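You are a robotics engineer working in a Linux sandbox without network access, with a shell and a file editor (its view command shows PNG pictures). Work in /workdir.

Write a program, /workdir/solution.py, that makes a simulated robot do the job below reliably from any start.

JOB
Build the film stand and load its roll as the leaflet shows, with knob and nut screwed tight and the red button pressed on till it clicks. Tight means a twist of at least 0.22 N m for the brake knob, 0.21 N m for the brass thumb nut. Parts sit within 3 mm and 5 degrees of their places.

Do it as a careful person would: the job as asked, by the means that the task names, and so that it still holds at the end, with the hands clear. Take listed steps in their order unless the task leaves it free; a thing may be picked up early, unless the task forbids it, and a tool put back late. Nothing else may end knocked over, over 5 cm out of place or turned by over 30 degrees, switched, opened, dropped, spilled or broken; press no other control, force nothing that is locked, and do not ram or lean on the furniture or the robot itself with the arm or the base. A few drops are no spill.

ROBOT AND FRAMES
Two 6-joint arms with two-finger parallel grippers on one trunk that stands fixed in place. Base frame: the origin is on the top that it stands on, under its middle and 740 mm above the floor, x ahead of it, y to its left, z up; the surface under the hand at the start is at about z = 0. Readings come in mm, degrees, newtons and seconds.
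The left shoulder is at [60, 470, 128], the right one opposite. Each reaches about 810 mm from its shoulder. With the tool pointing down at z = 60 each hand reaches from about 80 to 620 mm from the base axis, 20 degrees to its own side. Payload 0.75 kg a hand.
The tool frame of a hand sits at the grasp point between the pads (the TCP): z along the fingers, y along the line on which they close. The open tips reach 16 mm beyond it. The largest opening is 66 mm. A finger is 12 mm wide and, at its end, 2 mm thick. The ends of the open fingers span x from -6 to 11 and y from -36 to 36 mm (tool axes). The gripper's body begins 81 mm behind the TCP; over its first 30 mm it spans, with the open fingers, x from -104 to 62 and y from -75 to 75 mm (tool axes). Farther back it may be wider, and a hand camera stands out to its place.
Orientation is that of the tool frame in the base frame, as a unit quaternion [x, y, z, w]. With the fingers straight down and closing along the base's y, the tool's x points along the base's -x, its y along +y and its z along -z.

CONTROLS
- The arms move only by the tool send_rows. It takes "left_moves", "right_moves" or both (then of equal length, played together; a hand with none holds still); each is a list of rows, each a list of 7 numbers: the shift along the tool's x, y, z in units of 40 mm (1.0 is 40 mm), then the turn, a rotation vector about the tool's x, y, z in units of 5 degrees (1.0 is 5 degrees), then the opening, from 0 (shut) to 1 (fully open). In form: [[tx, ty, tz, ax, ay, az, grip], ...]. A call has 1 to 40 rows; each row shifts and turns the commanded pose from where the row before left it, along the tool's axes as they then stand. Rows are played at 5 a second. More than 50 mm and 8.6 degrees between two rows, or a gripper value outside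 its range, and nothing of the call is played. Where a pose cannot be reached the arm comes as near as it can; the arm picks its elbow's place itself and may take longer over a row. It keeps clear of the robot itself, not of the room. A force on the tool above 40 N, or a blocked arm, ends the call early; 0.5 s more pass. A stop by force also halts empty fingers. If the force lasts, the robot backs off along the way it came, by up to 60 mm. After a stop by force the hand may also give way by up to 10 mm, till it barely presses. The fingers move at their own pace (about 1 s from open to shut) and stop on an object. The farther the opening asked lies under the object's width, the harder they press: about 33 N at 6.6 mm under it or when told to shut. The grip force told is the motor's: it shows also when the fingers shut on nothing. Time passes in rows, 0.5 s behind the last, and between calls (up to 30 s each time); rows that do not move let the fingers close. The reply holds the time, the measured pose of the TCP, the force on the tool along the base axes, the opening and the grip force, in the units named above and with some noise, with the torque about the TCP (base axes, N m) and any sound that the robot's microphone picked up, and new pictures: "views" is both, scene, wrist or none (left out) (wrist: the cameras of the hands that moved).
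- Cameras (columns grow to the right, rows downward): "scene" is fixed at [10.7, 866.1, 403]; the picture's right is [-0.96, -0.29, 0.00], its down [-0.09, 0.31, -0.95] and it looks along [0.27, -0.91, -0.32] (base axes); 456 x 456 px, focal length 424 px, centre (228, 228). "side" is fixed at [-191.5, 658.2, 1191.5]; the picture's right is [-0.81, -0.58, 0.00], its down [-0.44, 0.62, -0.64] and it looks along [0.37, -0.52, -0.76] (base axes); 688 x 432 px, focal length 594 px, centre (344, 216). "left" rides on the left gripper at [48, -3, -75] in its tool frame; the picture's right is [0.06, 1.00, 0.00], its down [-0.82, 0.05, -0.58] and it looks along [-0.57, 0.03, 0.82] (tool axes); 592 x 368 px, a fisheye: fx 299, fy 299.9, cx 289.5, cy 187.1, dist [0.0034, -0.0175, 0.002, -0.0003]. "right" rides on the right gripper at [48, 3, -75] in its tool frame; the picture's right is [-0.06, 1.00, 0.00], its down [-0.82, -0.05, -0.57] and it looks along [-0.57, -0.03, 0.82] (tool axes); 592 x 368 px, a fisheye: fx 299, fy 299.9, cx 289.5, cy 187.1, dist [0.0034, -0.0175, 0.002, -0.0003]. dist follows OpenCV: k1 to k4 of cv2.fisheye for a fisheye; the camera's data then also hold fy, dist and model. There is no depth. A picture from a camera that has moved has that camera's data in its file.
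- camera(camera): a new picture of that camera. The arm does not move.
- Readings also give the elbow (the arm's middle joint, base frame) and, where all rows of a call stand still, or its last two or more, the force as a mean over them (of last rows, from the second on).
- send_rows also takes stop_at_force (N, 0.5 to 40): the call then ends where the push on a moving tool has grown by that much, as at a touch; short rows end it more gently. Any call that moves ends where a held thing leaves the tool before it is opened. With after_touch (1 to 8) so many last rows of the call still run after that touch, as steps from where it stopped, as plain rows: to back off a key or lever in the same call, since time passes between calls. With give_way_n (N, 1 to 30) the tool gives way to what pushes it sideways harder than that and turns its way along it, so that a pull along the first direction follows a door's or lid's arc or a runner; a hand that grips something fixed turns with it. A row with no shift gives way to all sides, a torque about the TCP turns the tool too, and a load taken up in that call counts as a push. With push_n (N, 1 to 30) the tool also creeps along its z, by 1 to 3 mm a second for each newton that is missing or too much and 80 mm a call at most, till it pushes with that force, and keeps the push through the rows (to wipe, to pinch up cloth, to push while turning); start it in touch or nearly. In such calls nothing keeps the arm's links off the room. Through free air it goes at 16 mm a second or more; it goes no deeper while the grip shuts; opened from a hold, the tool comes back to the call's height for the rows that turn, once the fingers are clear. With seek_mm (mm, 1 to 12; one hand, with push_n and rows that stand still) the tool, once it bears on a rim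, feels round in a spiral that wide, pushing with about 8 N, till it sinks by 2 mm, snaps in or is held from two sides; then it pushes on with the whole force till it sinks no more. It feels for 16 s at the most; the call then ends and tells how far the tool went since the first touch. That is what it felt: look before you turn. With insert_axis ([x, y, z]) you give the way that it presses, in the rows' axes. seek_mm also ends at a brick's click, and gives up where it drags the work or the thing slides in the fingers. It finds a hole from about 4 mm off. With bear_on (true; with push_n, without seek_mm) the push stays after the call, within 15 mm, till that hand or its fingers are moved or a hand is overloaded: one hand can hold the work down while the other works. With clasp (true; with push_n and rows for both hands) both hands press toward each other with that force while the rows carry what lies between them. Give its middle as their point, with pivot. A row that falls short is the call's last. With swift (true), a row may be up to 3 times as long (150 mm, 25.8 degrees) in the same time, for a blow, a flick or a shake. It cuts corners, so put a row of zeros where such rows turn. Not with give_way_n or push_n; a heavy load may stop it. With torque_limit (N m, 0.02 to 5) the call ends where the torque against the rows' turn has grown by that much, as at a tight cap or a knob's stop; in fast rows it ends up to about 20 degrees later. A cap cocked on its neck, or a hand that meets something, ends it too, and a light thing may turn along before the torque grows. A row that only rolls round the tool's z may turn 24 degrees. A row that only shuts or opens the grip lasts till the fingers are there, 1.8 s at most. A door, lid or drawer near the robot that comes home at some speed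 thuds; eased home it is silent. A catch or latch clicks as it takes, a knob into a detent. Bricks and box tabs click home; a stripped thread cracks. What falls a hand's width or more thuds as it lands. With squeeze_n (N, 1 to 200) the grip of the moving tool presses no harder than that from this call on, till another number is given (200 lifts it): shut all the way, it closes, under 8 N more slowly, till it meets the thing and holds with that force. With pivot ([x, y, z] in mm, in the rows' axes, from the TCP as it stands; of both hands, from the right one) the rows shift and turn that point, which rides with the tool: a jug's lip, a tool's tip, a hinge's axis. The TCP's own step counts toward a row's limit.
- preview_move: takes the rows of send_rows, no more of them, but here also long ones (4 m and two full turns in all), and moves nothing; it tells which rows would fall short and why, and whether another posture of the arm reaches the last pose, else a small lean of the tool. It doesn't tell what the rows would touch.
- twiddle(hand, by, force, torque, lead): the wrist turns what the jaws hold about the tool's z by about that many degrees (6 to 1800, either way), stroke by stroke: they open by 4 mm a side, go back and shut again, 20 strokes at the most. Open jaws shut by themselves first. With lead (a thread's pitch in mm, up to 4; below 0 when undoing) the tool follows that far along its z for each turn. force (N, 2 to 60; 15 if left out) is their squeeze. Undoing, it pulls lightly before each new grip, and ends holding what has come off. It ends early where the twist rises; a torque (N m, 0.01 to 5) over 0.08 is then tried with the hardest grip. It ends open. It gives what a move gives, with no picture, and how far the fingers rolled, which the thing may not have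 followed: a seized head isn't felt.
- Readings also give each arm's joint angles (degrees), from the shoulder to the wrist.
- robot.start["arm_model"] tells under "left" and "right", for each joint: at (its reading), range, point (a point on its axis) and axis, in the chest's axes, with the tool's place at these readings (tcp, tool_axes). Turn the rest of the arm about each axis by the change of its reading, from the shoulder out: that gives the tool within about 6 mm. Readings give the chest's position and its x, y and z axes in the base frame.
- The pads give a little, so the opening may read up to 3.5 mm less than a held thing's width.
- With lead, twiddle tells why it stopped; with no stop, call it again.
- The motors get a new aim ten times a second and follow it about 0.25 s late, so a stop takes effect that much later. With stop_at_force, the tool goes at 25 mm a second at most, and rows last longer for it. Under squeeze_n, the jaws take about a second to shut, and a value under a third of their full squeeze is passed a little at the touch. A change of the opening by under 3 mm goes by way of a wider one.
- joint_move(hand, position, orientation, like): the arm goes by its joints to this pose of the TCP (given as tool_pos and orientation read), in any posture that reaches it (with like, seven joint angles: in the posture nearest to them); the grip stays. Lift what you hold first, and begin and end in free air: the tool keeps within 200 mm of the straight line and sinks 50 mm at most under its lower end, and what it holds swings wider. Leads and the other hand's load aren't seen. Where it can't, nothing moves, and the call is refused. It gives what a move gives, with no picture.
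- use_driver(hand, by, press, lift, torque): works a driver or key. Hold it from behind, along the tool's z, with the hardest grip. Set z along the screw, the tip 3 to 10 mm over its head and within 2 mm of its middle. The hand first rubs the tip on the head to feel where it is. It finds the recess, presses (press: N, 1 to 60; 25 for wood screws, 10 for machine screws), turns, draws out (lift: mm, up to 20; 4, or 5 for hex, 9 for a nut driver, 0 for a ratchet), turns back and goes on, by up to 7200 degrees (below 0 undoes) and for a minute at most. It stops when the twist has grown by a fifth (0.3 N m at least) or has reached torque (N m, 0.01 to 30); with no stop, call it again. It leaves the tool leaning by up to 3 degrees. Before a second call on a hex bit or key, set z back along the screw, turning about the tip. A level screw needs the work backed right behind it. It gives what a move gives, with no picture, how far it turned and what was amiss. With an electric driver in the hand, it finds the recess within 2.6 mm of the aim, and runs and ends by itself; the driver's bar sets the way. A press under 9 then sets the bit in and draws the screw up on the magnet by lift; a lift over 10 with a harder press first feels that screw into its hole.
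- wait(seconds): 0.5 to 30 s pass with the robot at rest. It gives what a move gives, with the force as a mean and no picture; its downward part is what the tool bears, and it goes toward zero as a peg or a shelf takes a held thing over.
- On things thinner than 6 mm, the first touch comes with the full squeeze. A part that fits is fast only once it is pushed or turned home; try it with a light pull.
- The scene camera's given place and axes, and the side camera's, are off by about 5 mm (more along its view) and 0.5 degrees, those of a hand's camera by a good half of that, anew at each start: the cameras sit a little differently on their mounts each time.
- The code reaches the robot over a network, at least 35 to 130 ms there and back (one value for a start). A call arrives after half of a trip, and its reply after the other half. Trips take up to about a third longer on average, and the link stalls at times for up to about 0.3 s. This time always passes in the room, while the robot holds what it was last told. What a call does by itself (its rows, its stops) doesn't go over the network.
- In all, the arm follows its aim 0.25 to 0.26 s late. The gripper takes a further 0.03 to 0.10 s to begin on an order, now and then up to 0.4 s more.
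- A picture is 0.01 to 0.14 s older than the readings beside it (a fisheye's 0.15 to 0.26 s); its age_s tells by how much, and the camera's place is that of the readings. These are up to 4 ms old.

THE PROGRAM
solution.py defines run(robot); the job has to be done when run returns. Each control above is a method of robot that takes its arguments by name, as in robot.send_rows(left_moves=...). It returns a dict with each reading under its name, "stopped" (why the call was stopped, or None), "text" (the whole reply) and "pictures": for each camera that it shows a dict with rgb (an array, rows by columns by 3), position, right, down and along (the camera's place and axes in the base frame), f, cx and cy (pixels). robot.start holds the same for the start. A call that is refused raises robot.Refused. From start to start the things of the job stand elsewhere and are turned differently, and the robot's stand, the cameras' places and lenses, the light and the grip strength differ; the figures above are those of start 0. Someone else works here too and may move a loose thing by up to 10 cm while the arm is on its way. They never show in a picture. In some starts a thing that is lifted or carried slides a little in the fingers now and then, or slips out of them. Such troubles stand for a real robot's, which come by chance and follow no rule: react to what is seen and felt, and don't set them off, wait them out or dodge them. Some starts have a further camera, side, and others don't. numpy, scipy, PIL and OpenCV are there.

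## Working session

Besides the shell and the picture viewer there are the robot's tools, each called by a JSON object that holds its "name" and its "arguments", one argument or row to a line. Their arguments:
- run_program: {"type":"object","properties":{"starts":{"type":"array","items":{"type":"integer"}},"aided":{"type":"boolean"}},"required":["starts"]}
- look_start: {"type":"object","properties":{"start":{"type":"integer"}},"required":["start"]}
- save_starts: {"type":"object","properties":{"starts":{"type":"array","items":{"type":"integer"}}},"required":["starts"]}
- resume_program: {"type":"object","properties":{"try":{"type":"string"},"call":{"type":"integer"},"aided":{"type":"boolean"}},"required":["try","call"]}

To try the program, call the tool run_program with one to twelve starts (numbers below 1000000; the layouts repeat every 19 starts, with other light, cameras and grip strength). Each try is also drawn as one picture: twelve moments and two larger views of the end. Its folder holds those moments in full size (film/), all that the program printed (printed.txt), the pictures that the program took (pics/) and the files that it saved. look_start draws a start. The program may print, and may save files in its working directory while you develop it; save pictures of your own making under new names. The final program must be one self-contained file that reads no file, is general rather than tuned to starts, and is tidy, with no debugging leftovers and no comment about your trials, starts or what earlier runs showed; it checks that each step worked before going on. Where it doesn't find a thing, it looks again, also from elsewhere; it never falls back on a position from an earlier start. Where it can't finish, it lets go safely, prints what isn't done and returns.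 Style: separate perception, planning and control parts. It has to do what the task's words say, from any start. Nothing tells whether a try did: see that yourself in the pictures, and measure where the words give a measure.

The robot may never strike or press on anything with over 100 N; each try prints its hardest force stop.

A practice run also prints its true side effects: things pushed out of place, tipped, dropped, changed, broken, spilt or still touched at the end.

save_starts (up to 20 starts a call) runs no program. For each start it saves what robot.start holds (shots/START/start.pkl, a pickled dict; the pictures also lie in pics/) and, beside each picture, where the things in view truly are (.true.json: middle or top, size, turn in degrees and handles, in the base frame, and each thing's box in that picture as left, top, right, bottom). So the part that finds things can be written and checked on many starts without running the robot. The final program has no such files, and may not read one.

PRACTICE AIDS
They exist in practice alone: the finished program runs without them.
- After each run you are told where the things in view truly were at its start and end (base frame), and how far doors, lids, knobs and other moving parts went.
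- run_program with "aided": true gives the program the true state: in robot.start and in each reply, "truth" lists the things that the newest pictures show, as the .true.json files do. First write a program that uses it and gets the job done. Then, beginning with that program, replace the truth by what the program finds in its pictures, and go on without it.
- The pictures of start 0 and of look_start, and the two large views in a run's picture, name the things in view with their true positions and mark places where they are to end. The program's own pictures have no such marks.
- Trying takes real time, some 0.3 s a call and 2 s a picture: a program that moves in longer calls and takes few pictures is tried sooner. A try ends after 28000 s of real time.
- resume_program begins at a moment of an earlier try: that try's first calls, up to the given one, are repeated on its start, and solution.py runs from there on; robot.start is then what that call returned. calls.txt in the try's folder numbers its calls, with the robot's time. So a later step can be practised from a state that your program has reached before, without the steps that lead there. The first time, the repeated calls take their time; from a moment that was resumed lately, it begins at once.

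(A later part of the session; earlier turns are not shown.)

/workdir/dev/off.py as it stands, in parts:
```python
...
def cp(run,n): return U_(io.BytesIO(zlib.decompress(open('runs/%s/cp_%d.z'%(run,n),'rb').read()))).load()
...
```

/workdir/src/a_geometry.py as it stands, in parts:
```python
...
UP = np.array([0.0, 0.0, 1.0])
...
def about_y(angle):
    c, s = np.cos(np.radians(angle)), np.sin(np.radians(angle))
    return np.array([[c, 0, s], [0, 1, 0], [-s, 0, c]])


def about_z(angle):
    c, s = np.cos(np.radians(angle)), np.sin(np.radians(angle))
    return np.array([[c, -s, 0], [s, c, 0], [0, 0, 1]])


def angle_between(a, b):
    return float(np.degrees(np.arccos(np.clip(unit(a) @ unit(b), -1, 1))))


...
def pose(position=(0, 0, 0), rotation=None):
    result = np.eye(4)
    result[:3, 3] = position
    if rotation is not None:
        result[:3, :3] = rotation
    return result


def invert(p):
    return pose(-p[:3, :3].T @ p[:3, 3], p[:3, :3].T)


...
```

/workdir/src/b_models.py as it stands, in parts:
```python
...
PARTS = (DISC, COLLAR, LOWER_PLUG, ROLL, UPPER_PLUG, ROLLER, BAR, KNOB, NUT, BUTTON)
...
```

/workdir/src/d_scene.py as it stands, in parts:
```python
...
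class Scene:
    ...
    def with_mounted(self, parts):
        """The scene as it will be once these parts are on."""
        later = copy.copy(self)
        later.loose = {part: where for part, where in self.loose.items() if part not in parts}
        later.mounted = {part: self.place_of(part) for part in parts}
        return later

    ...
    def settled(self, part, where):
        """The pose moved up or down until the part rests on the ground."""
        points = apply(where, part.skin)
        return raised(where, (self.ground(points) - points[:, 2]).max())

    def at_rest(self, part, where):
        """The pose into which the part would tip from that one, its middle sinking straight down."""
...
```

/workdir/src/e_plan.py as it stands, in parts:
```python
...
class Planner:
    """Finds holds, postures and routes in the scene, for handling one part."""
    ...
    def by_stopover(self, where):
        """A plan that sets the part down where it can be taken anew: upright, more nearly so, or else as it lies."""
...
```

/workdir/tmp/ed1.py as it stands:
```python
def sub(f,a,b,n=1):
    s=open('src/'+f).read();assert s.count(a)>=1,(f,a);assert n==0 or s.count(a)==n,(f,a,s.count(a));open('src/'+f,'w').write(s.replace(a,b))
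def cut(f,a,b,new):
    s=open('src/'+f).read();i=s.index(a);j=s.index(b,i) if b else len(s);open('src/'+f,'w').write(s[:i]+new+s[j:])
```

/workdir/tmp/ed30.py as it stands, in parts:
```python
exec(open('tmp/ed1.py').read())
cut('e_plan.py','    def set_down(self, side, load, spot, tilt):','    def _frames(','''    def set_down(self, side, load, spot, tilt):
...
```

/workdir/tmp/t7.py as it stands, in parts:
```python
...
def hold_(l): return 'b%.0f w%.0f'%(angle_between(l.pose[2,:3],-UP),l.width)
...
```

```bash
cd /workdir; cat src/e_plan.py; cat tmp/t7.py
```

```text
# ======================================================================================
# Planning
# ======================================================================================

class Room:
    """The bodies round a hand, and the table under them."""
    PLENTY = 12.0

    def __init__(self, bodies, table=True):
        self.table = table
        self.boxes = [(body, body.skin().min(0), body.skin().max(0)) for body in bodies]

    def clearance(self, points, needed):
        """The least room that is left over round the points, up to PLENTY."""
        least = min(self.PLENTY, (points[:, 2] - needed).min() if self.table else np.inf)
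        reach = needed[:, None] + self.PLENTY
        below, above = points - reach, points + reach
        lowest, highest = below.min(0), above.max(0)
        for body, low, high in self.boxes:
            if least < 0:
                break
            if (highest > low).all() and (lowest < high).all():
                near = ((above > low) & (below < high)).all(1)
                if near.any():
                    least = min(least, (body.gap(points[near]) - needed[near]).min())
        return least


@dataclass
class Choice:
    """A pose for a part, what it costs, and how far above it the fingers have to let go."""
    cost: float
    where: np.ndarray
    drop: float = 0.0


def cheapest(choices):
    return min((choice for choice in choices if choice.cost is not None), key=lambda choice: choice.cost, default=None)


@dataclass
class Plan:
    """Which hand takes a part and how; and where it is set down on the way, if it has to be."""
    cost: float
    side: str
    load: Load
    tool: np.ndarray
    stopover: np.ndarray = None
    roominess: float = 1.0


def holds_of(part, for_stopover):
    """Where the pads take a part: a frame whose y runs from pad to pad, a band along its z, the width, and a cost.

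    Just to turn it over, the lower plug is also taken by its flange, and the bar by its flat sides.
    """
    yield pose(rotation=about_z(90 if part is BAR else 0)), part.band, part.width, 0.0
    if part is KNOB:
        yield pose(rotation=about_z(30)), part.band, 43.0, 1.0
    if part is LOWER_PLUG and for_stopover:
        yield pose(), (0, 8), 56.0, 1.0
    if part is BAR and for_stopover:
        yield pose((-14, 0, 5), about_y(90) @ about_z(90)), (10, 28), 10.0, 1.0


@functools.cache
def loads_of(part, for_stopover):
    """The ways of holding a part, as (cost, load), the best first."""
    pitches = (0, 12, 24, 36, 48, 60, 75, 90) + (() if part.reversible else (105, 120, 132, 144, 156, 168, 180))
    found = []
    for frame, (low, high), width, cost in holds_of(part, for_stopover):
        line = apply(frame, UP * np.arange(low + 0.25, high, 0.5)[:, None])
        middle = apply(invert(frame), UP * part.height / 2)[2]
        for pitch, height in itertools.product(sorted({sign * pitch for pitch in pitches for sign in (1, -1)}),
                                               np.arange(low - 6, high + 6, max(1.5, (high - low) / 8))):
            tool = frame @ pose(UP * height, about_y(-pitch) @ FINGERS_DOWN) @ pose(-PAD_MIDDLE)
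            load = Load(part, invert(tool), width)
            x, _, z = apply(load.pose, line).T
            back, front, _ = finger_section(z)
            contact = 0.5 * ((z < FINGER_TIP - 0.5) & (z > -20) & (x > back) & (x < front)).sum()
            gripper, _ = gripper_surface(2 + (2 * part.radius if part.period else width))
            if contact > 4.5 and load.body(np.eye(4)).gap(gripper).min() > 0.9:
                lever = abs(height - middle) * (0.01 + abs(np.sin(np.radians(pitch))) / 40)
                found.append((cost + 8 / contact + lever + abs(pitch) / 30, load))
    return sorted(found, key=lambda entry: entry[0])


def follow(part, tool, before, after):
    """The tool pose moved as the part has moved; a turn after which the part looks alike does not count."""
    if part.period:
        spin = difference(before, after)[5]
        return after @ pose(rotation=about_z(-part.period * round(spin / part.period))) @ invert(before) @ tool
    middle = part.middle(before)
    return shifted(turned_about(tool, middle, swing(before[:3, 2], after[:3, 2])), part.middle(after) - middle)


def hover_over(tool):
    """The pose from which the hand looks at a part and goes in to take it."""
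    return tool @ pose(-UP * 55)


def turning_height(part):
    """How far above a screwed part's place the tool grips it: high up, so that the fingertips pass over the bar."""
    return part.band[0] + 4 + FINGER_TIP


def turning_opening(part):
    """The opening at which the fingers swing round a screwed part without touching it."""
    return round(2 * part.radius + 16)


def strain(joints):
    """How awkward a posture is: the arm stretched, or the wrist straight or wound up."""
    return max(0, 50 - joints[2]) / 20 + max(0, 40 - joints[4]) / 15 + (joints[3] / 90) ** 2 + (joints[5] / 150) ** 2


class Planner:
    """Finds holds, postures and routes in the scene, for handling one part."""
    ROOMINESS, RELEASE_PLAY, MOST_LEAN = (1.0, 0.55, 0.15), 5.0, 63.0
    OVER_ROD, LONGEST_DROP, CRUISING_HEIGHT = 14.0, 36.0, 115.0

    def __init__(self, scene, calibrations, part=None, roominess=1.0):
        """The roominess is the share of its usual distances that the hand keeps."""
        self.scene, self.calibrations, self.part, self.roominess = scene, calibrations, part, roominess
        self.room = Room(scene.bodies(but=part))
        self.surroundings = Room(scene.furniture() + scene.rods() + scene.parts(but=part), table=False)

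    def pick_opening(self, load):
        return load.opening(2.5 + 5.5 * self.roominess)

    def posture(self, side, tool):
        joints = self.calibrations[side].joints_for(tool)
        return joints if self.calibrations[side].arm.allows(joints) else None

    def _surface(self, side, joints, tool, opening):
        """Points on the gripper and inside the arm, and the room that each needs."""
        points, needed = gripper_surface(opening)
        upper, fore, _, _ = self.calibrations[side].arm.links(joints)
        forearm = apply(fore, UP * np.linspace(0, Arm.FOREARM, 7)[:, None])
        inside = np.vstack([apply(upper, UP * Arm.UPPER_ARM), forearm])
        return np.concatenate([apply(tool, points), inside]), np.r_[needed * self.roominess, np.full(len(inside), 52.0)]

    def _cost(self, side, tools, opening, rooms=()):
        """The cost of passing through the tool poses; None if one is out of reach or not clear."""
        postures = []
        for tool in tools:
            postures.append(self.posture(side, tool))
            if postures[-1] is None:
                return None
        surfaces = []
        for joints, tool in zip(postures, tools):
            surfaces.append(self._surface(side, joints, tool, opening))
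            if any(room.clearance(*surfaces[-1]) < 0 for room in (self.room, *rooms)):
                return None
        return max(map(strain, postures)) + (1 - self.surroundings.clearance(*surfaces[0]) / Room.PLENTY) ** 2

    def _can_let_go(self, side, load, tool):
        return all(self._cost(side, [tool], load.opening(play)) is not None for play in (self.RELEASE_PLAY, 0))

    def pick_cost(self, side, load, tool):
        """The cost of going in to take the part at that pose of the tool; None if it cannot be done."""
        if angle_between(tool[:3, 2], -UP) > self.MOST_LEAN:
            return None
        way = [tool, between(tool, hover_over(tool), 0.4), hover_over(tool), raised(tool, 40)]
        cost = self._cost(side, way, self.pick_opening(load), [Room([load.body(tool)], table=False)])
        failures = sum(np.linalg.norm(difference(failed, tool)) < 28 for failed in self.scene.failed_picks)
        return None if cost is None else cost + 2 * abs(tool[2, 1]) + 0.7 * failures ** 2

    def pick(self, side, load, where):
        """The best turn of a lying part's frame for taking it with that hold."""
        turns = [where @ pose(rotation=about_z(spin)) for spin in np.arange(0, 360, self.part.period or 15)]
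        return cheapest(Choice(self.pick_cost(side, load, load.tool_for(turned)), turned) for turned in turns)

    def mount(self, side, load):
        """The best turn of the part for putting it on its rod."""
        choices, entry = [], entry_height(self.part)
        for spin in range(0, 360, 180 if self.part is BAR else 15):
            where = self.scene.place_of(self.part) @ pose(rotation=about_z(spin))
            tool, opening = load.tool_for(where), load.opening(self.RELEASE_PLAY)
            top = raised(tool, entry + self.OVER_ROD)
            if self.posture(side, top) is None:
                continue
            drops = np.arange(0, self.LONGEST_DROP + 1, 3) if self.part in SLIDING_PARTS else [rest_height(self.part)]
            drop = next((d for d in drops if self._can_let_go(side, load, raised(tool, d))), None)
            if drop is not None:
                cost = self._cost(side, [*(raised(tool, h) for h in np.arange(drop, entry, 25)), top], opening)
                if cost is not None:
                    choices.append(Choice(cost + drop / 40, where, drop))
        return cheapest(choices)

    def set_down(self, side, load, spot, tilt):
        """The best pose for setting the part down at a spot, leaning by the tilt toward the hand's side.

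        A leaning part may be let go a little above the board, where the gripper cannot come lower.
        """
        lean, opening = load.pose[2, :3] * [1, 1, 0], load.opening(self.RELEASE_PLAY)
        axis = cross(UP, unit(lean)) if np.linalg.norm(lean) > 0.05 else load.pose[1, :3]
        leaning = self.scene.settled(self.part, pose(spot, turn(axis * tilt)) @ invert(self.part.to_middle))
        points, needed = gripper_surface(opening)
        drop = max(0, (BOARD_TOP + needed * self.roominess - apply(load.tool_for(leaning), points)[:, 2]).max())
        if drop > (self.LONGEST_DROP * 0.7 if tilt else 1):
            return None
        choices = []
        for yaw in range(0, 360, 15):
            where = raised(turned_about(leaning, spot, about_z(yaw)), drop)
            tool = load.tool_for(raised(where, 1))
            cost = self._cost(side, [tool, raised(tool, 40), hover_over(tool)], opening)
            choices.append(Choice(cost and cost + drop / 20, where))
        return cheapest(choices)

    def _frames(self, where):
        """The part's frame turned so that its y is level, and upside down as well where that is the same."""
        if not self.part.period and abs(where[2, 2]) < 0.999:
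            where = where @ pose(rotation=about_z(np.degrees(np.arctan2(where[2, 1], where[2, 0]))))
        if self.part.reversible and where[2, 2] < 0.7:
            return [where, self.part.turned_over(where)]
        return [where]

    def _picks(self, where, for_stopover=False):
        """The ways of taking the part, by the cost of their holds; each is worked out only when it is asked for."""
        loads = loads_of(self.part, for_stopover)
        for (cost, load), side, frame in itertools.product(loads, HANDS, self._frames(where)):
            yield cost, side, load, functools.cache(functools.partial(self.pick, side, load, frame))

    def can_take(self, where):
        return any(find_pick() for *_, find_pick in self._picks(where))

    def direct(self, where, first_found=False):
        """The best plan that takes the part from where it lies onto its rod in one hold."""
        best = None
        for cost, side, load, find_pick in self._picks(where):
            if best and (first_found or cost + 0.8 > best.cost):
                break
            pick = find_pick()
            mount = pick and self.mount(side, load)
            if mount and (not best or cost + pick.cost + mount.cost < best.cost):
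                best = Plan(cost + pick.cost + mount.cost, side, load, load.tool_for(pick.where))
        return best

    def _free_spots(self):
        """Spots on the board with room round them, those that both hands reach well first."""
        spots = apply(self.scene.board, np.mgrid[-135:91:25, -290:291:29, 30:31].reshape(3, -1).T)
        bodies = [Body(PLATE, self.scene.stand), *self.scene.furniture(), *self.scene.parts(but=self.part)]
        gaps = np.min([body.gap(spots - UP * 15) for body in bodies], 0)
        spots = spots[gaps > max(self.part.radius, self.part.height / 2) + 25]
        spots = spots[np.argsort(np.linalg.norm((spots[:, :2] - (210, 0)) * (1, 0.8), axis=1))]
        chosen = []
        for spot in spots:
            if all(np.linalg.norm(spot - other) > 45 for other in chosen):
                chosen.append(spot)
        return chosen

    def by_stopover(self, where):
        """A plan that sets the part down where it can be taken anew: upright, more nearly so, or else as it lies."""
        elsewhere = (spot for spot in self._free_spots()[:14] if distance(pose(spot), where) > 45)
        spots = list(itertools.islice((spot for spot in elsewhere
                                       if self.direct(self.scene.settled(self.part, pose(spot)), first_found=True)), 5))
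        picks, leaning = list(self._picks(where, for_stopover=True)), angle_between(where[:3, 2], UP)
        for tilt in [0] + [tilt for tilt in (30, 60, 90) if tilt < leaning - 25] + [leaning] * (leaning > 25):
            best = None
            for cost, side, load, find_pick in picks:
                if best and cost + 0.8 > best.cost:
                    break
                if angle_between(load.pose[2, :3], -UP) - tilt < self.MOST_LEAN and (pick := find_pick()):
                    down = next(filter(None, (self.set_down(side, load, spot, tilt) for spot in spots)), None)
                    if down and (not best or cost + pick.cost + down.cost < best.cost):
                        best = Plan(cost + pick.cost + down.cost, side, load, load.tool_for(pick.where), down.where)
            if best and (tilt in (0, leaning)
                         or angle_between(self.scene.at_rest(self.part, best.stopover)[:3, 2], UP) < leaning - 25):
                return best
        return None

    def resting_place(self, side, load):
        """Where the hand can set down what it holds: upright, or as nearly so as it can be."""
        for tilt, spot in itertools.product((0, 30, 60, 90, 135, 180), self._free_spots()[:12]):
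            if down := self.set_down(side, load, spot, tilt):
                return down.where
        raise Trouble("there is no place to set it down")

    def turning(self, part):
        """The hand that best turns a part on its rod, and its pose for gripping it: leaning, if the arm is short."""
        centre, turned = apply(self.scene.place_of(part), UP * turning_height(part)), self.scene.mounted[part][:3, :3]
        plans = []
        for side, lean, spin in itertools.product(HANDS, range(11), range(0, 360, 60)):
            outward = unit((centre - self.calibrations[side].arm.shoulder) * [1, 1, 0])
            tool = pose(centre, turn(cross(outward, UP) * lean) @ turned @ about_z(spin) @ FINGERS_DOWN)
            joints = self.posture(side, tool)
            if joints is not None and joints[2] > 34 and joints[5] < -90:
                cost = self._cost(side, [tool, raised(tool, 10)], turning_opening(part))
                plans.append(Plan(cost and cost + lean / 2, side, None, tool))
        if not (best := cheapest(plans)):
            raise Trouble("no hand can turn it")
        return best.side, best.tool

    def lookout(self, cameras, spots, weights, visited):
        """The hand and the pose from which the spots show best by their weights, and how well each shows from there.

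        The pose lies away from those just visited.
        """
        options = [(side, on_side(side, position, yaw, pitch=-15)) for side in HANDS for yaw in range(-90, 91, 45)
                   for position in itertools.product(range(120, 520, 95), range(20, 440, 100), (190, 260))]
        options = [(side, tool) for side, tool in options if all(distance(tool, other) > 110 for other in visited)]
        options.sort(key=lambda option: -cameras[option[0]].would_show(option[1], spots) @ weights)
        clear = ((side, tool) for side, tool in options
                 if self._cost(side, [tool, raised(tool, -12)], FULL_OPENING) is not None)
        screens = self.scene.furniture() + self.scene.parts(but=self.part)
        rated = [(side, tool, cameras[side].would_show(tool, spots, screens))
                 for side, tool in itertools.islice(clear, 24)]
        return max(rated, key=lambda option: option[2] @ weights)

    def _lifted(self, arm, joints, height):
        """Postures with the tool that much higher: straight above, or nearer to the shoulder or farther from it."""
        tool = raised(arm.forward(joints), height)
        inward = unit((arm.shoulder - tool[:3, 3]) * [1, 1, 0])
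        nearer = (arm.inverse(shifted(tool, inward * pull)) for pull in range(0, height + 1, 15))
        farther = (arm.inverse(shifted(tool, -inward * height * share)) for share in (0.4, 0.8))
        return [*itertools.islice(filter(arm.allows, nearer), 1), *filter(arm.allows, farther)]

    def _is_clear(self, side, start, end, opening, load, room_to_spare, lowest):
        arm = self.calibrations[side].arm
        span = difference(arm.forward(start), arm.forward(end))
        for joints in np.linspace(start, end, 2 + int(np.linalg.norm(span[:3]) / 15 + abs(end - start).max() / 8)):
            tool = self.calibrations[side].true_pose(joints)
            points, needed = self._surface(side, joints, tool, opening)
            if load:
                skin = load.body(tool).skin()
                points, needed = np.concatenate([points, skin]), np.r_[needed, np.ones(len(skin))]
            if points[:, 2].min() < lowest or self.room.clearance(points, needed) < room_to_spare:
                return False
        return True

    def route(self, side, start, end, opening, load):
        """Postures that lead from one to the other: up, across and down."""
        arm = self.calibrations[side].arm
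        is_clear = functools.partial(self._is_clear, side, opening=opening, load=load)
        lowest = self.CRUISING_HEIGHT if distance(arm.forward(start), arm.forward(end)) > 70 else 0

        @functools.cache
        def above(k, height):
            foot = (start, end)[k]
            tops = (top for top in self._lifted(arm, foot, height)
                    if is_clear((3 * foot + top) / 4, top, room_to_spare=-2, lowest=0))
            return next(tops, None) if height else foot

        pairs = sorted(itertools.product((0, 25, 50, 80, 120, 170, 230), repeat=2), key=sum)
        for room_to_spare, heights in itertools.product((7, 2, -3), pairs):
            first, second = above(0, heights[0]), above(1, heights[1])
            if first is None or second is None:
                continue
            if is_clear(first, second, room_to_spare=room_to_spare, lowest=lowest):
                return [first, second, end]
        raise Trouble("there is no clear route")
exec(open('dev/off.py').read())
def hold_(l): return 'b%.0f w%.0f'%(angle_between(l.pose[2,:3],-UP),l.width)
def chain(job,part,where,tag):
    sc=job.scene;o=[];t0=time.time();sc.failed_picks=[]
    for _ in range(5):
        sc.loose[part]=where;plan=None
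        for r in Planner.ROOMINESS:
            P=Planner(sc,job.vision.calibrations,part,r)
            if plan:=P.direct(where) or P.by_stopover(where): break
        o.append('t%.0f'%angle_between(where[:3,2],UP))
        if not plan: o.append('NO PLAN');break
        o.append('[%s %s r%.2f lean %.0f]'%(plan.side[0],hold_(plan.load),r,angle_between(plan.tool[:3,2],-UP)))
        if plan.stopover is None: break
        o.append('down t%.0f at %s ->'%(angle_between(plan.stopover[:3,2],UP),'%s drop %.0f'%(plan.stopover[:2,3].round(),(plan.stopover-sc.settled(part,plan.stopover))[2,3])))
        where=sc.at_rest(part,plan.stopover)
    print(tag,part.name,' '.join(o),'%.0fs'%(time.time()-t0),flush=True)
def last_cp(run,n): return cp(run,max(k for k in (int(f.split('cp_')[1][:-2]) for f in glob.glob(f'runs/{run}/cp_*')) if k<=n))
if sys.argv[1]=='a':
    for run,n,part in (('040_start199',117,LOWER_PLUG),('040_start190',380,NUT)):
        job=cp(run,n);chain(job,part,job.scene.loose[part],run)
    job=cp('040_start202',356);chain(job,BAR,job.scene.settled(BAR,pose((133,-47,14),about_z(113)@about_y(90))@invert(BAR.to_middle)),'202')
    job=cp('040_start202',356);chain(job,BAR,job.scene.settled(BAR,pose((133,-47,14),about_z(23)@about_y(90))@invert(BAR.to_middle)),'202')
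else:
    job=cp('040_start199',117);full=job.scene
    for part in (UPPER_PLUG,KNOB,NUT,BUTTON,LOWER_PLUG):
        for tilt in (180,125):
            job.scene=full.with_mounted(PARTS[:PARTS.index(part)])
            w=job.scene.at_rest(part,pose((260,160,40),about_z(40)@about_y(tilt))@invert(part.to_middle));chain(job,part,w,'open')
```

```bash
cd /workdir; cat src/g_job.py; cat build.py
```

```text
# ======================================================================================
# The job
# ======================================================================================

class Handler:
    """Moves the hands about the bench: to look for parts, to take them and to set them down."""
    # Positions of the left hand, and its yaw and pitch at the lookouts. The right hand's are mirrored.
    PARKING = (330, 450, 260)
    STAND_LOOKOUTS = (((330, 110, 270), -50, 0), ((250, 110, 280), -50, -10),
                      ((400, 150, 250), -40, 10), ((300, 30, 280), -70, 0))
    LOOKOUTS = (((170, 190, 270), -10, -15), ((290, 230, 270), 0, -15),
                ((400, 230, 260), 0, -10), ((490, 250, 220), 10, 0))
    MOST_LOOKS = 14

    def __init__(self, robot):
        self.link, self.vision, self.scene = Link(robot), Vision(robot.start), None
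        self.hands = {side: Hand(self.link, side, self.vision) for side in HANDS}
        self.parked = set()

    def planner(self, part=None, roominess=1.0):
        return Planner(self.scene, self.vision.calibrations, part, roominess)

    def _travel(self, hand, tool):
        end = hand.joints_for(tool)
        if self.scene is None:
            hand.travel([end])
        else:
            opening = round(max(hand.width, hand.opening))
            hand.travel(self.planner().route(hand.side, hand.joints, end, opening, hand.load))

    def go(self, hand, tool):
        """Take the hand to a pose by a clear route, once the other hand is out of the way."""
        for other in self.hands.values():
            if other is not hand:
                self.park(other)
        self.parked.discard(hand.side)
        self._travel(hand, tool)

    def park(self, hand):
        if hand.side not in self.parked:
            self._travel(hand, on_side(hand.side, self.PARKING))
            self.parked.add(hand.side)

    def look(self, hand):
        return self.vision.see(hand.shoot(), self.scene, hand.load)

    def look_round(self, spots, weights, part=None):
        """Views of the spots, each from where the weighty ones that have shown least so far show best."""
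        visited = []
        while True:
            side, tool, shown = self.planner(part).lookout(self.vision.cameras, spots, weights, visited[-2:])
            visited.append(tool)
            self.hands[side].opening = FULL_OPENING
            self.go(self.hands[side], tool)
            yield self.look(self.hands[side])
            weights = weights * (1 - 0.85 * shown)

    def _shoot_from(self, hand, lookout):
        self.go(hand, on_side(hand.side, *lookout))
        return hand.shoot()

    def _find_stand(self):
        """Set up the scene by a round of shots with each hand; gives those shots and their views."""
        for first in self.STAND_LOOKOUTS:
            series = [[self._shoot_from(hand, lookout) for lookout in (first, *self.LOOKOUTS)]
                      for hand in self.hands.values()]
            try:
                self.scene, views = self.vision.first_scene(series)
                return sum(series, []), views
            except Trouble as trouble:
                print(f"stand: {trouble}")
        raise Trouble("the stand is nowhere to be seen")

    def survey(self):
        """Find the stand and the parts."""
        shots, views = self._find_stand()
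        find_parts(PARTS, views, self.scene)
        spots = self.scene.work_area()
        shown = [self.vision.cameras[shot.side].would_show(self.vision.tool_in(shot), spots, self.scene.parts())
                 for shot in shots]
        self._search(PARTS, spots, np.prod(1 - 0.85 * np.array(shown), axis=0), self.scene.stand[:3, 3], reach=350)

    def _search(self, parts, spots, weights, centre, reach):
        """Look round till the parts are found, most of all within reach of the centre."""
        near = np.exp(-0.5 * (np.linalg.norm((spots - centre)[:, :2], axis=1) / reach) ** 2)
        views = self.look_round(spots, weights * (0.02 + near))
        for _ in range(self.MOST_LOOKS):
            if all(part in self.scene.loose for part in parts):
                return
            find_parts(parts, [next(views)], self.scene)

    def search(self, part):
        """Look for a part that is lost, beginning where it was last seen."""
        spots, centre = self.scene.work_area(), self.scene.last_seen.get(part, self.scene.stand[:3, 3])
        self._search([part], spots, np.ones(len(spots)), centre, reach=80)
        if part not in self.scene.loose:
            self.scene.absences.clear()
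            raise Trouble("it is nowhere to be seen")

    def close_in(self, part, plan):
        """Look at the part from where the plan goes in. Gives the plan fitted to it; None if it has to be made anew."""
        hand, expected = self.hands[plan.side], self.scene.loose[part]
        hand.opening = FULL_OPENING
        self.go(hand, hover_over(plan.tool))
        view = self.look(hand)
        sighting = sight_again(part, [view], self.scene)
        if sighting.support < Sighting.CREDIBLE:
            self.scene.absences.append((part, part.middle(expected)))
            self.scene.failed_picks.append(plan.tool)
            self.scene.forget(part)
            find_parts([part], [view], self.scene)
            return None
        self.scene.loose[part] = sighting.pose
        tool = follow(part, plan.tool, expected, sighting.pose)
        change = max(np.linalg.norm(part.middle(sighting.pose) - part.middle(expected)),
                     np.linalg.norm(difference(plan.tool, tool)[3:]))
        planner = self.planner(part, 0.8 * plan.roominess)
        if change < 2.5 or (change < 10 and planner.pick_cost(plan.side, plan.load, tool) is not None):
            return replace(plan, tool=tool)
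        self.scene.failed_picks.append(plan.tool)
        return None

    def grip(self, plan):
        """Go in from the hover and close on the part."""
        hand, part = self.hands[plan.side], plan.load.part
        hand.opening = self.planner(part, plan.roominess).pick_opening(plan.load)
        hand.glide(plan.tool @ pose(-UP * 30), learn=True)
        hand.glide(plan.tool @ pose(-UP * 12), pace=6, learn=True)
        hand.glide(plan.tool, pace=4)
        if distance(hand.tool, plan.tool) > 3:
            hand.settle(plan.tool, PAD_MIDDLE, sideways=3, upright=2, tries=3)
        if distance(hand.tool, plan.tool) > 5:
            raise Trouble("the fingers do not get round it")
        load = replace(plan.load, pose=invert(hand.tool) @ plan.tool @ plan.load.pose)
        load.pose[1, 3] -= part.middle(load.pose)[1]
        hand.set_opening(0)
        if not -4.5 < hand.width - load.width < (7 if part is KNOB else 2):
            raise Trouble("the fingers did not close on it")
        hand.load = load
        self.scene.forget(part)
        return hand

    def inspect_load(self, hand):
        """See how the part sits in the fingers; tells whether it could be made out."""
        view = self.look(hand)
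        load, support = fit_load(hand.load, view, hand.tool, self.scene.rods())
        made_out = support > (0.48 if load.sits_like(hand.load) else 0.58)
        if made_out:
            hand.load = load
        return made_out

    @staticmethod
    def release(hand):
        """Let go. The button is let go while the hand still bears on it, as easing off first can pull it up."""
        part, opening, hand.load = hand.load.part, hand.load.opening(Planner.RELEASE_PLAY), None
        if part is not BUTTON:
            hand.relax()
        hand.set_opening(opening)

    def set_down(self, hand, where):
        part = hand.load.part
        self.go(hand, raised(hand.load.tool_for(where), 35))
        self.inspect_load(hand)
        goal = follow(part, hand.tool, hand.held, where)
        hand.glide(raised(goal, 14), learn=True)
        hand.glide(goal, pace=3, push=3)
        self.release(hand)
        self.scene.loose[part] = self.scene.at_rest(part, where)
        hand.glide(hover_over(goal))

    def back_off(self, hand):
        """Draw the hand up out of whatever it is in; a part that it holds comes off its rod."""
        height = 45.0
        if hand.load and self.scene.ground(hand.held[:3, 3]) == PLATE_TOP:
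            height = hand.load.part.place[2] + entry_height(hand.load.part) + Planner.OVER_ROD - hand.held[2, 3]
        elif not hand.load and hand.opening < hand.width + 3:
            hand.set_opening(min(FULL_OPENING, hand.width + 12))
        hand.relax()
        for rise in np.arange(height, 0, -10):
            if self.planner().posture(hand.side, raised(hand.tool, rise)) is not None:
                hand.glide(raised(hand.tool, rise))
                break


class Job(Handler):
    """Builds the stand, part by part."""
    MOST_STEPS, MOST_TROUBLES, MOST_STROKES = 60, 14, 14
    SIGHT_ERROR = 3.0
    FREE_TWIST, RISING_TWIST, BEARING = 0.08, 0.14, 12.0
    # By how much the mean of so many of the highest twists has to pass a part's mark, for the readings' noise.
    TWIST_MARGINS = {1: 0.24, 2: 0.13, 4: 0.07}

    def __init__(self, robot):
        super().__init__(robot)
        self.checked, self.tight = set(), set()

    def build(self):
        self.survey()
        for part in PARTS:
            if not self.stays_in_reach(part):
                self.persist(part, self.move_aside, self.stays_in_reach)
        for part in PARTS:
            self.persist(part, self.advance, self.is_done)

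    def persist(self, part, take_step, is_reached):
        """Take steps with a part till the aim is reached, setting things right after each trouble."""
        troubles = 0
        for _ in range(self.MOST_STEPS):
            try:
                if any(hand.load for hand in self.hands.values()):
                    raise Trouble("a hand is not free")
                take_step(part)
            except Trouble as trouble:
                print(f"{part.name}: {trouble}")
                troubles += 1
                self.recover()
            if is_reached(part):
                return
            if troubles == self.MOST_TROUBLES:
                break
        raise Trouble(f"no way on was found with the {part.name}")

    def recover(self):
        """Get the hands free and empty."""
        for hand in self.hands.values():
            for _ in range(0 if hand.side in self.parked else 3):
                try:
                    self.free(hand)
                    break
                except Trouble as trouble:
                    print(f"{hand.side} hand: {trouble}")

    def free(self, hand):
        if hand.load and hand.has_lost_load:
            part, held, hand.load = hand.load.part, hand.held, None
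            self.scene.last_seen[part] = part.middle(held)
            if np.hypot(*(held - self.scene.place_of(part))[:2, 3]) < 45:
                self.scene.mounted[part] = self.scene.place_of(part)
        self.back_off(hand)
        if hand.load:
            self.set_down(hand, self.planner(hand.load.part).resting_place(hand.side, hand.load))

    def stays_in_reach(self, part):
        """False if the part lies so near the stand that it can be taken now, but not once those before it are on."""
        where = self.scene.loose.get(part)
        if where is None or distance(where, self.scene.stand) > 160:
            return True
        later = Planner(self.scene.with_mounted(PARTS[:PARTS.index(part)]), self.vision.calibrations, part)
        return later.can_take(where) or not self.planner(part).can_take(where)

    def move_aside(self, part):
        if not (plan := self.planner(part).by_stopover(self.scene.loose[part])):
            raise Trouble("there is no way to move it aside")
        self.carry(part, plan)

    def is_done(self, part):
        if part not in self.checked or self.scene.height_on_rod(part) > 1:
            return False
        return self.link.has_clicked if part is BUTTON else part in self.tight or not part.torque

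    def advance(self, part):
        """Take the next step with the part, by where it is now."""
        if part in self.scene.loose:
            self.carry(part, self.plan_for(part))
        elif part not in self.scene.mounted:
            self.search(part)
        elif part not in self.checked:
            self.check(part)
        elif part.torque:
            self.screw(part)
        else:
            self.push_home(part)

    def plan_for(self, part):
        """The best plan for a loose part. Failing one, it is looked at anew, and the hand makes do with less room."""
        for roominess in Planner.ROOMINESS:
            planner, where = self.planner(part, roominess), self.scene.loose[part]
            if plan := planner.direct(where) or planner.by_stopover(where):
                return replace(plan, roominess=roominess)
            self.scene.forget(part)
            spots = apply(where, part.skin)
            views = list(itertools.islice(self.look_round(spots, np.ones(len(spots))), 2))
            find_parts([part], views, self.scene)
            if part not in self.scene.loose:
                self.scene.absences.append((part, part.middle(where)))
                raise Trouble("it is not where it seemed to be")
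            self.scene.loose[part] = sight_again(part, views, self.scene).pose
        self.scene.absences.append((part, part.middle(self.scene.loose[part])))
        self.scene.forget(part)
        raise Trouble("there is no way to take it")

    def carry(self, part, plan):
        """Take a loose part to its rod, or to its stopover."""
        try:
            if fitted := self.close_in(part, plan):
                hand = self.grip(fitted)
                hand.glide(raised(hand.tool, 40))
                if plan.stopover is None:
                    self.mount(hand)
                else:
                    self.set_down(hand, plan.stopover)
        except Trouble:
            self.scene.failed_picks.append(plan.tool)
            raise

    def line_up(self, hand):
        """Hold the load over its rod. Gives the choice of its place, and the tool's pose that would put it there."""
        part = hand.load.part
        for _ in range(3):
            before = hand.load
            choices = (self.planner(part, roominess).mount(hand.side, before) for roominess in Planner.ROOMINESS[:2])
            if not (choice := next(filter(None, choices), None)):
                raise Trouble("it cannot be put on as it is held")
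            self.go(hand, raised(before.tool_for(choice.where), entry_height(part) + Planner.OVER_ROD))
            if not self.inspect_load(hand):
                raise Trouble("it does not show in the fingers")
            if hand.load.sits_like(before):
                break
        return choice, follow(part, hand.tool, hand.held, choice.where)

    @staticmethod
    def get_past(hand, goal, height):
        """Lower the load past a height above its place, feeling for the way if it catches; tells whether it did."""
        def is_past():
            return hand.held[2, 3] < hand.load.part.place[2] + height - 3.5

        if not is_past():
            hand.glide(raised(goal, height - 12), pace=3, start=raised(goal, height + 7))
        if not is_past():
            hand.glide(raised(goal, height + 3))
            hand.seek(force=6, reach=5)
        return is_past()

    def enter(self, hand, goal):
        """Bring the load over its rod and into its close fit; tells whether it went in."""
        part, foot = hand.load.part, hand.load.pose[:3, 3]
        over, heights = raised(goal, entry_height(part) + 7), catch_heights(part)
        hand.settle(over, foot, sideways=0.7)
        if heights[0] < entry_height(part):
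            hand.glide(raised(goal, heights[0] + 17), pace=6, start=over)
            hand.settle(raised(goal, heights[0] + 7), foot, sideways=0.9, tries=3, hemmed_in=True)
        return all(self.get_past(hand, goal, height) for height in heights)

    def set_on(self, hand, goal, tolerance):
        """Set a fastener on the end of its rod; tells whether it is seen to sit squarely over that end."""
        part = hand.load.part
        over = raised(goal, entry_height(part) + 7)
        hand.settle(over, hand.load.pose[:3, 3], sideways=0.6, upright=3, tries=6)
        hand.glide(raised(goal, max(rest_height(part) - 4, 0)), pace=3, start=over)
        hand.bear_down(8)
        self.inspect_load(hand)
        x, y, z = (hand.held - self.scene.place_of(part))[:3, 3]
        on_rim = max(z - entry_height(part), -4) + 0.7 * np.hypot(x, y) > tolerance
        return not on_rim and angle_between(hand.held[:3, 2], UP) < 7

    def seat(self, hand, goal, drop):
        """Bring the load as far down as the fingers can, let go and draw up. The button is pressed till it clicks."""
        part = hand.load.part
        if part is BUTTON:
            for force in range(14, 45, 6):
                if not self.link.has_clicked:
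                    hand.bear_down(force)
        elif not part.torque:
            hand.glide(raised(goal, drop), pace=6)
            if not drop:
                hand.glide(raised(goal, -1), push=6)
        self.scene.mounted[part] = raised(self.scene.place_of(part), rest_height(part))
        self.release(hand)
        hand.glide(raised(goal, entry_height(part) + Planner.OVER_ROD), pace=12)

    def mount(self, hand):
        """Put the load on its rod."""
        self.link.sounds.clear()
        for attempt in range(4):
            choice, goal = self.line_up(hand)
            is_on = self.set_on(hand, goal, 0.5 * attempt) if hand.load.part in FASTENERS else self.enter(hand, goal)
            if is_on:
                self.seat(hand, goal, choice.drop)
                return
            self.back_off(hand)
        raise Trouble("it does not go onto its rod")

    def check(self, part):
        """See whether the part is on its rod, and how high: from where the hand is, then from elsewhere."""
        spots = apply(self.scene.mounted[part], part.skin * [1.3, 1.3, 1])
        here = (self.look(hand) for hand in self.hands.values() if hand.side not in self.parked)
        for view in itertools.islice(itertools.chain(here, self.look_round(spots, np.ones(len(spots)), part)), 4):
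            if (off := find_on_rod(part, view, self.scene)) is not None:
                height, spin = off[2] if off[2] > self.SIGHT_ERROR else 0, off[5] if part is KNOB else 0
                self.scene.mounted[part] = self.scene.place_of(part) @ pose(UP * height, about_z(spin))
                self.checked.add(part)
                return
        self.scene.forget(part)
        self.tight.discard(part)
        raise Trouble("it does not show on its rod")

    def push_home(self, part):
        """Take hold of a part that has not gone home on its rod, and push it down."""
        self.checked.discard(part)
        plan = self.planner(part).direct(self.scene.mounted[part])
        if not plan:
            raise Trouble("it has not gone home, and the fingers cannot get at it")
        drop = self.planner(part).mount(plan.side, plan.load).drop
        goal = raised(plan.tool, -self.scene.height_on_rod(part))
        self.hands[plan.side].opening = FULL_OPENING
        self.go(self.hands[plan.side], hover_over(plan.tool))
        self.look(self.hands[plan.side])
        self.seat(self.grip(plan), goal, drop)

    def take_hold(self, hand, part, axis):
        """Turn the open hand back by whole lobes of the knob, and grip the part where it is seen. Gives its height."""
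        hand.roll(-KNOB.period * ((hand.joints[5] + 160) // KNOB.period), pace=24)
        off = find_on_rod(part, self.look(hand), self.scene)
        off = np.zeros(6) if off is None else off
        centre = apply(self.scene.place_of(part), (*off[:2], turning_height(part)))
        tool = pose(centre, swing(hand.tool[:3, 2], axis) @ hand.tool[:3, :3])
        hand.settle(tool, (0, 0, 0), sideways=0.9, upright=2.5, tries=5)
        hand.set_opening(0)
        if hand.width < part.width - 4:
            raise Trouble("the fingers did not close on it")
        return off[2]

    def holds_squarely(self, hand, part):
        """Whether the fingers are well round the part and clear of the bar, so that any twist is that of the thread."""
        x, y, z = (hand.tool - self.scene.place_of(part))[:3, 3]
        return hand.width > part.width - 4 and np.hypot(x, y) < 6 and FINGER_TIP + 3.5 < z < turning_height(part) + 4

    def tight_twist(self, part, twists):
        """The twist that the part has taken, if the readings show it to be well over the mark; else None."""
        for count, margin in self.TWIST_MARGINS.items():
            if (twist := sum(sorted(twists)[-count:]) / count) > part.torque + margin:
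                return twist
        return None

    def stroke(self, hand, part, pace, twists):
        """Turn on till the part is tight, the wrist is at its end or the hold is lost, adding to the twists read.

        It is turned at one go while it runs free, else in small steps. The hand bears down all the while,
        which keeps the stand from turning along.
        """
        hand.bear_down(self.BEARING)
        for _ in range(30):
            twist = hand.twist_on(5)
            if not self.holds_squarely(hand, part):
                return
            twists.append(twist)
            if self.tight_twist(part, twists) or hand.joints[5] > 152:
                return
            runs_free = max(twists[-3:]) < self.FREE_TWIST
            if runs_free and hand.roll(153 - hand.joints[5], pace, torque_limit=self.RISING_TWIST)["stopped"]:
                hand.bear_down(self.BEARING)

    def screw(self, part):
        """Run a part down its thread stroke by stroke, till it is tight."""
        side, tool = self.planner().turning(part)
        hand, twists = self.hands[side], []
        self.checked.discard(part)
        self.tight.discard(part)
        hand.opening = turning_opening(part)
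        self.go(hand, raised(tool, 6))
        for _ in range(self.MOST_STROKES):
            height = self.take_hold(hand, part, tool[:3, 2])
            self.stroke(hand, part, 16 if height > 2 else 9, twists)
            hand.relax()
            hand.set_opening(turning_opening(part))
            hand.glide(raised(hand.tool, 6 + (tool - hand.tool)[2, 3]))
            if twist := self.tight_twist(part, twists):
                print(f"{part.name}: tightened with a twist of {twist:.2f} N m")
                self.tight.add(part)
                return
        raise Trouble("it does not get tight")

    def stand_clear(self):
        """Put down whatever is held, and take the hands away."""
        if any(hand.load for hand in self.hands.values()):
            self.recover()
        for hand in self.hands.values():
            try:
                if hand.load:
                    self.release(hand)
                self.park(hand)
            except Trouble as trouble:
                print(f"The {hand.side} hand could not be parked: {trouble}")


def run(robot):
    job = Job(robot)
    try:
        job.build()
        print("The film stand is built and loaded.")
    except Exception as trouble:  # Whatever ends the job, the hands let go safely.
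        print(f"Stopped: {trouble}. Not done:", ", ".join(part.name for part in PARTS if not job.is_done(part)))
    job.stand_clear()
import glob,sys
s=''.join(open(f).read() for f in sorted(glob.glob('/workdir/src/*.py')))
if len(sys.argv)>1: s+='\n'+open('/workdir/dev/harness.py').read()+'\n'+'\n'.join(open(f).read() for f in sys.argv[1:])
open('/workdir/solution.py','w').write(s);compile(s,'solution.py','exec');print(len(s.splitlines()),'lines')
```

```bash
cd /workdir; cp -r src bak/src_11; python3 - <<'E'
exec(open('tmp/ed1.py').read())
sub('e_plan.py','(self.LONGEST_DROP * 0.7 if tilt else 1)','(self.LONGEST_DROP if tilt else 1)')
E
awk 'length>120' src/*.py; python3 build.py; cat dev/off.py; (timeout 400 python3 tmp/t7.py a > tmp/t7a.txt 2>&1 &) ; cat > tmp/t9.py <<'E'
src=open('tmp/t7.py').read().split("if sys.argv[1]=='a':")[0]
exec(src)
job=cp('040_start199',117);full=job.scene
for part in PARTS:
    for tilt in (0,90):
        job.scene=full.with_mounted(PARTS[:PARTS.index(part)])
        w=job.scene.at_rest(part,pose((260,160,40),about_z(40)@about_y(tilt))@invert(part.to_middle))
        t0=time.time()
        job.scene.loose[part]=w
        P=Planner(job.scene,job.vision.calibrations,part,1.0)
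        plan=P.by_stopover(w)
        print(part.name,tilt,'rest t%.0f'%angle_between(w[:3,2],UP), plan and (hold_(plan.load),'down t%.0f'%angle_between(plan.stopover[:3,2],UP),plan.stopover[:3,3].round(),'drop %.1f'%(plan.stopover-job.scene.settled(part,plan.stopover))[2,3]),'%.0fs'%(time.time()-t0),flush=True)
E
timeout 500 python3 tmp/t9.py; cat tmp/t7a.txt
```

```text
2387 lines
import sys,pickle,json,glob,time,os,io,zlib; sys.path[:0]=['.']
from tools_m import montage
for _f in sorted(glob.glob('/workdir/src/*.py')): exec(compile(open(_f).read(),_f,'exec'))
np.set_printoptions(precision=2,suppress=True,linewidth=170)
def log_of(run):
    f=open(f'runs/{run}/log.pkl','rb');out=[]
    while True:
        try: out.append(pickle.load(f))
        except EOFError: return out
class U_(pickle.Unpickler):
    def persistent_load(s,k):
        return {'part':lambda:next(p for p in PARTS if p.name==k[1]),'robot':lambda:None,'cls':lambda:globals()[k[1]]}[k[0]]()
def cp(run,n): return U_(io.BytesIO(zlib.decompress(open('runs/%s/cp_%d.z'%(run,n),'rb').read()))).load()
def draw(view,bodies,centre=None,size=70,zoom=5,gamma=1):
    im=view.rgb[...,::-1].copy()
    if gamma!=1: im=(255*(im/255.)**gamma).astype(np.uint8)
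    u0=np.zeros(2)
    if centre is not None:
        u0=view.pixels(np.array(centre,float)).round()-size//2;M=np.float32([[zoom,0,-zoom*u0[0]+(zoom-1)/2],[0,zoom,-zoom*u0[1]+(zoom-1)/2]])
        im=cv2.warpAffine(im,M,(size*zoom,size*zoom),flags=cv2.INTER_CUBIC)
    else: zoom=1
    for b in bodies:
        e=b.outline(view.eye);e=e[view.shows(view.pixels(e.points))]
        for q,s in zip(view.pixels(e.points),e.silhouette): cv2.circle(im,tuple(np.clip((q-u0)*zoom+(zoom-1)/2,-9,9999).round().astype(int).tolist()),1 if zoom>1 else 0,(0,255,255) if s else (255,0,255),-1)
    return cv2.rotate(im,cv2.ROTATE_180)
def shot_at(job,log,n):
    name,kw,r=log[n];assert name=='camera',name;side=kw['camera'];read=r if 'clock' in r else log[n-1][2]
    return Shot(side,r['pictures'][side]['rgb'],job.vision.arms[side].joints_of(read),read[side+'_width'])
brake disc 0 rest t0 ('b0 w44', 'down t0', array([217.,   3.,  12.]), 'drop 0.0') 23s
brake disc 90 rest t90 ('b36 w44', 'down t0', array([217.,   3.,  13.]), 'drop 0.9') 23s
collar 0 rest t0 ('b0 w24', 'down t0', array([217.,   3.,  12.]), 'drop 0.0') 5s
collar 90 rest t90 ('b36 w24', 'down t0', array([217.,   3.,  12.]), 'drop 0.0') 7s
lower core plug 0 rest t0 ('b0 w37', 'down t0', array([217.,   3.,  12.]), 'drop 0.0') 2s
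lower core plug 90 rest t180 ('b120 w56', 'down t60', array([223.,  68.,  67.]), 'drop 30.8') 4s
film roll 0 rest t0 ('b0 w58', 'down t0', array([217.,   3.,  12.]), 'drop 0.0') 10s
film roll 90 rest t90 ('b36 w58', 'down t0', array([217.,   3.,  12.]), 'drop 0.0') 11s
upper core plug 0 rest t0 ('b0 w56', 'down t0', array([217.,   3.,  12.]), 'drop 0.0') 4s
upper core plug 90 rest t50 ('b0 w56', 'down t0', array([217.,   3.,  12.]), 'drop 0.0') 5s
guide roller 0 rest t0 ('b0 w28', 'down t0', array([217.,   3.,  12.]), 'drop 0.0') 1s
guide roller 90 rest t90 ('b36 w28', 'down t0', array([217.,   3.,  12.]), 'drop 0.0') 3s
bridge bar 0 rest t0 ('b24 w28', 'down t0', array([ 218., -142.,   12.]), 'drop 0.0') 1s
bridge bar 90 rest t90 ('b90 w10', 'down t30', array([ 217., -198.,   29.]), 'drop 0.0') 2s
brake knob 0 rest t0 ('b0 w37', 'down t0', array([217.,   3.,  12.]), 'drop 0.0') 1s
brake knob 90 rest t90 ('b36 w37', 'down t0', array([217.,   3.,  13.]), 'drop 0.7') 1s
brass thumb nut 0 rest t0 ('b0 w29', 'down t0', array([217.,   3.,  12.]), 'drop 0.0') 3s
brass thumb nut 90 rest t90 ('b36 w29', 'down t0', array([217.,   3.,  12.]), 'drop 0.4') 4s
red button 0 rest t0 ('b0 w22', 'down t0', array([217.,   3.,  12.]), 'drop 0.0') 16s
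red button 90 rest t90 ('b75 w22', 'down t30', array([213.,   3.,  18.]), 'drop 0.0') 18s
040_start199 lower core plug t180 [l b120 w56 r1.00 lean 60] down t60 at [223.  68.] drop 33 -> t0 [l b0 w37 r1.00 lean 0] 5s
040_start190 brass thumb nut t180 [r b120 w29 r1.00 lean 60] down t90 at [263.   5.] drop 0 -> t90 [r b90 w29 r1.00 lean 0] 27s
202 bridge bar t90 [l b90 w10 r1.00 lean 12] down t30 at [268. 140.] drop 8 -> t0 [l b24 w28 r1.00 lean 24] 2s
202 bridge bar t90 [r b90 w10 r1.00 lean 12] down t30 at [ 270. -149.] drop 8 -> t0 [r b24 w28 r1.00 lean 24] 2s
```

```bash
cd /workdir; cp -r src bak/src_12; cp solution.py bak/solution_041.py; grep -n "harness\|truth\|pickle" solution.py | head
```

```text
(no output)
```

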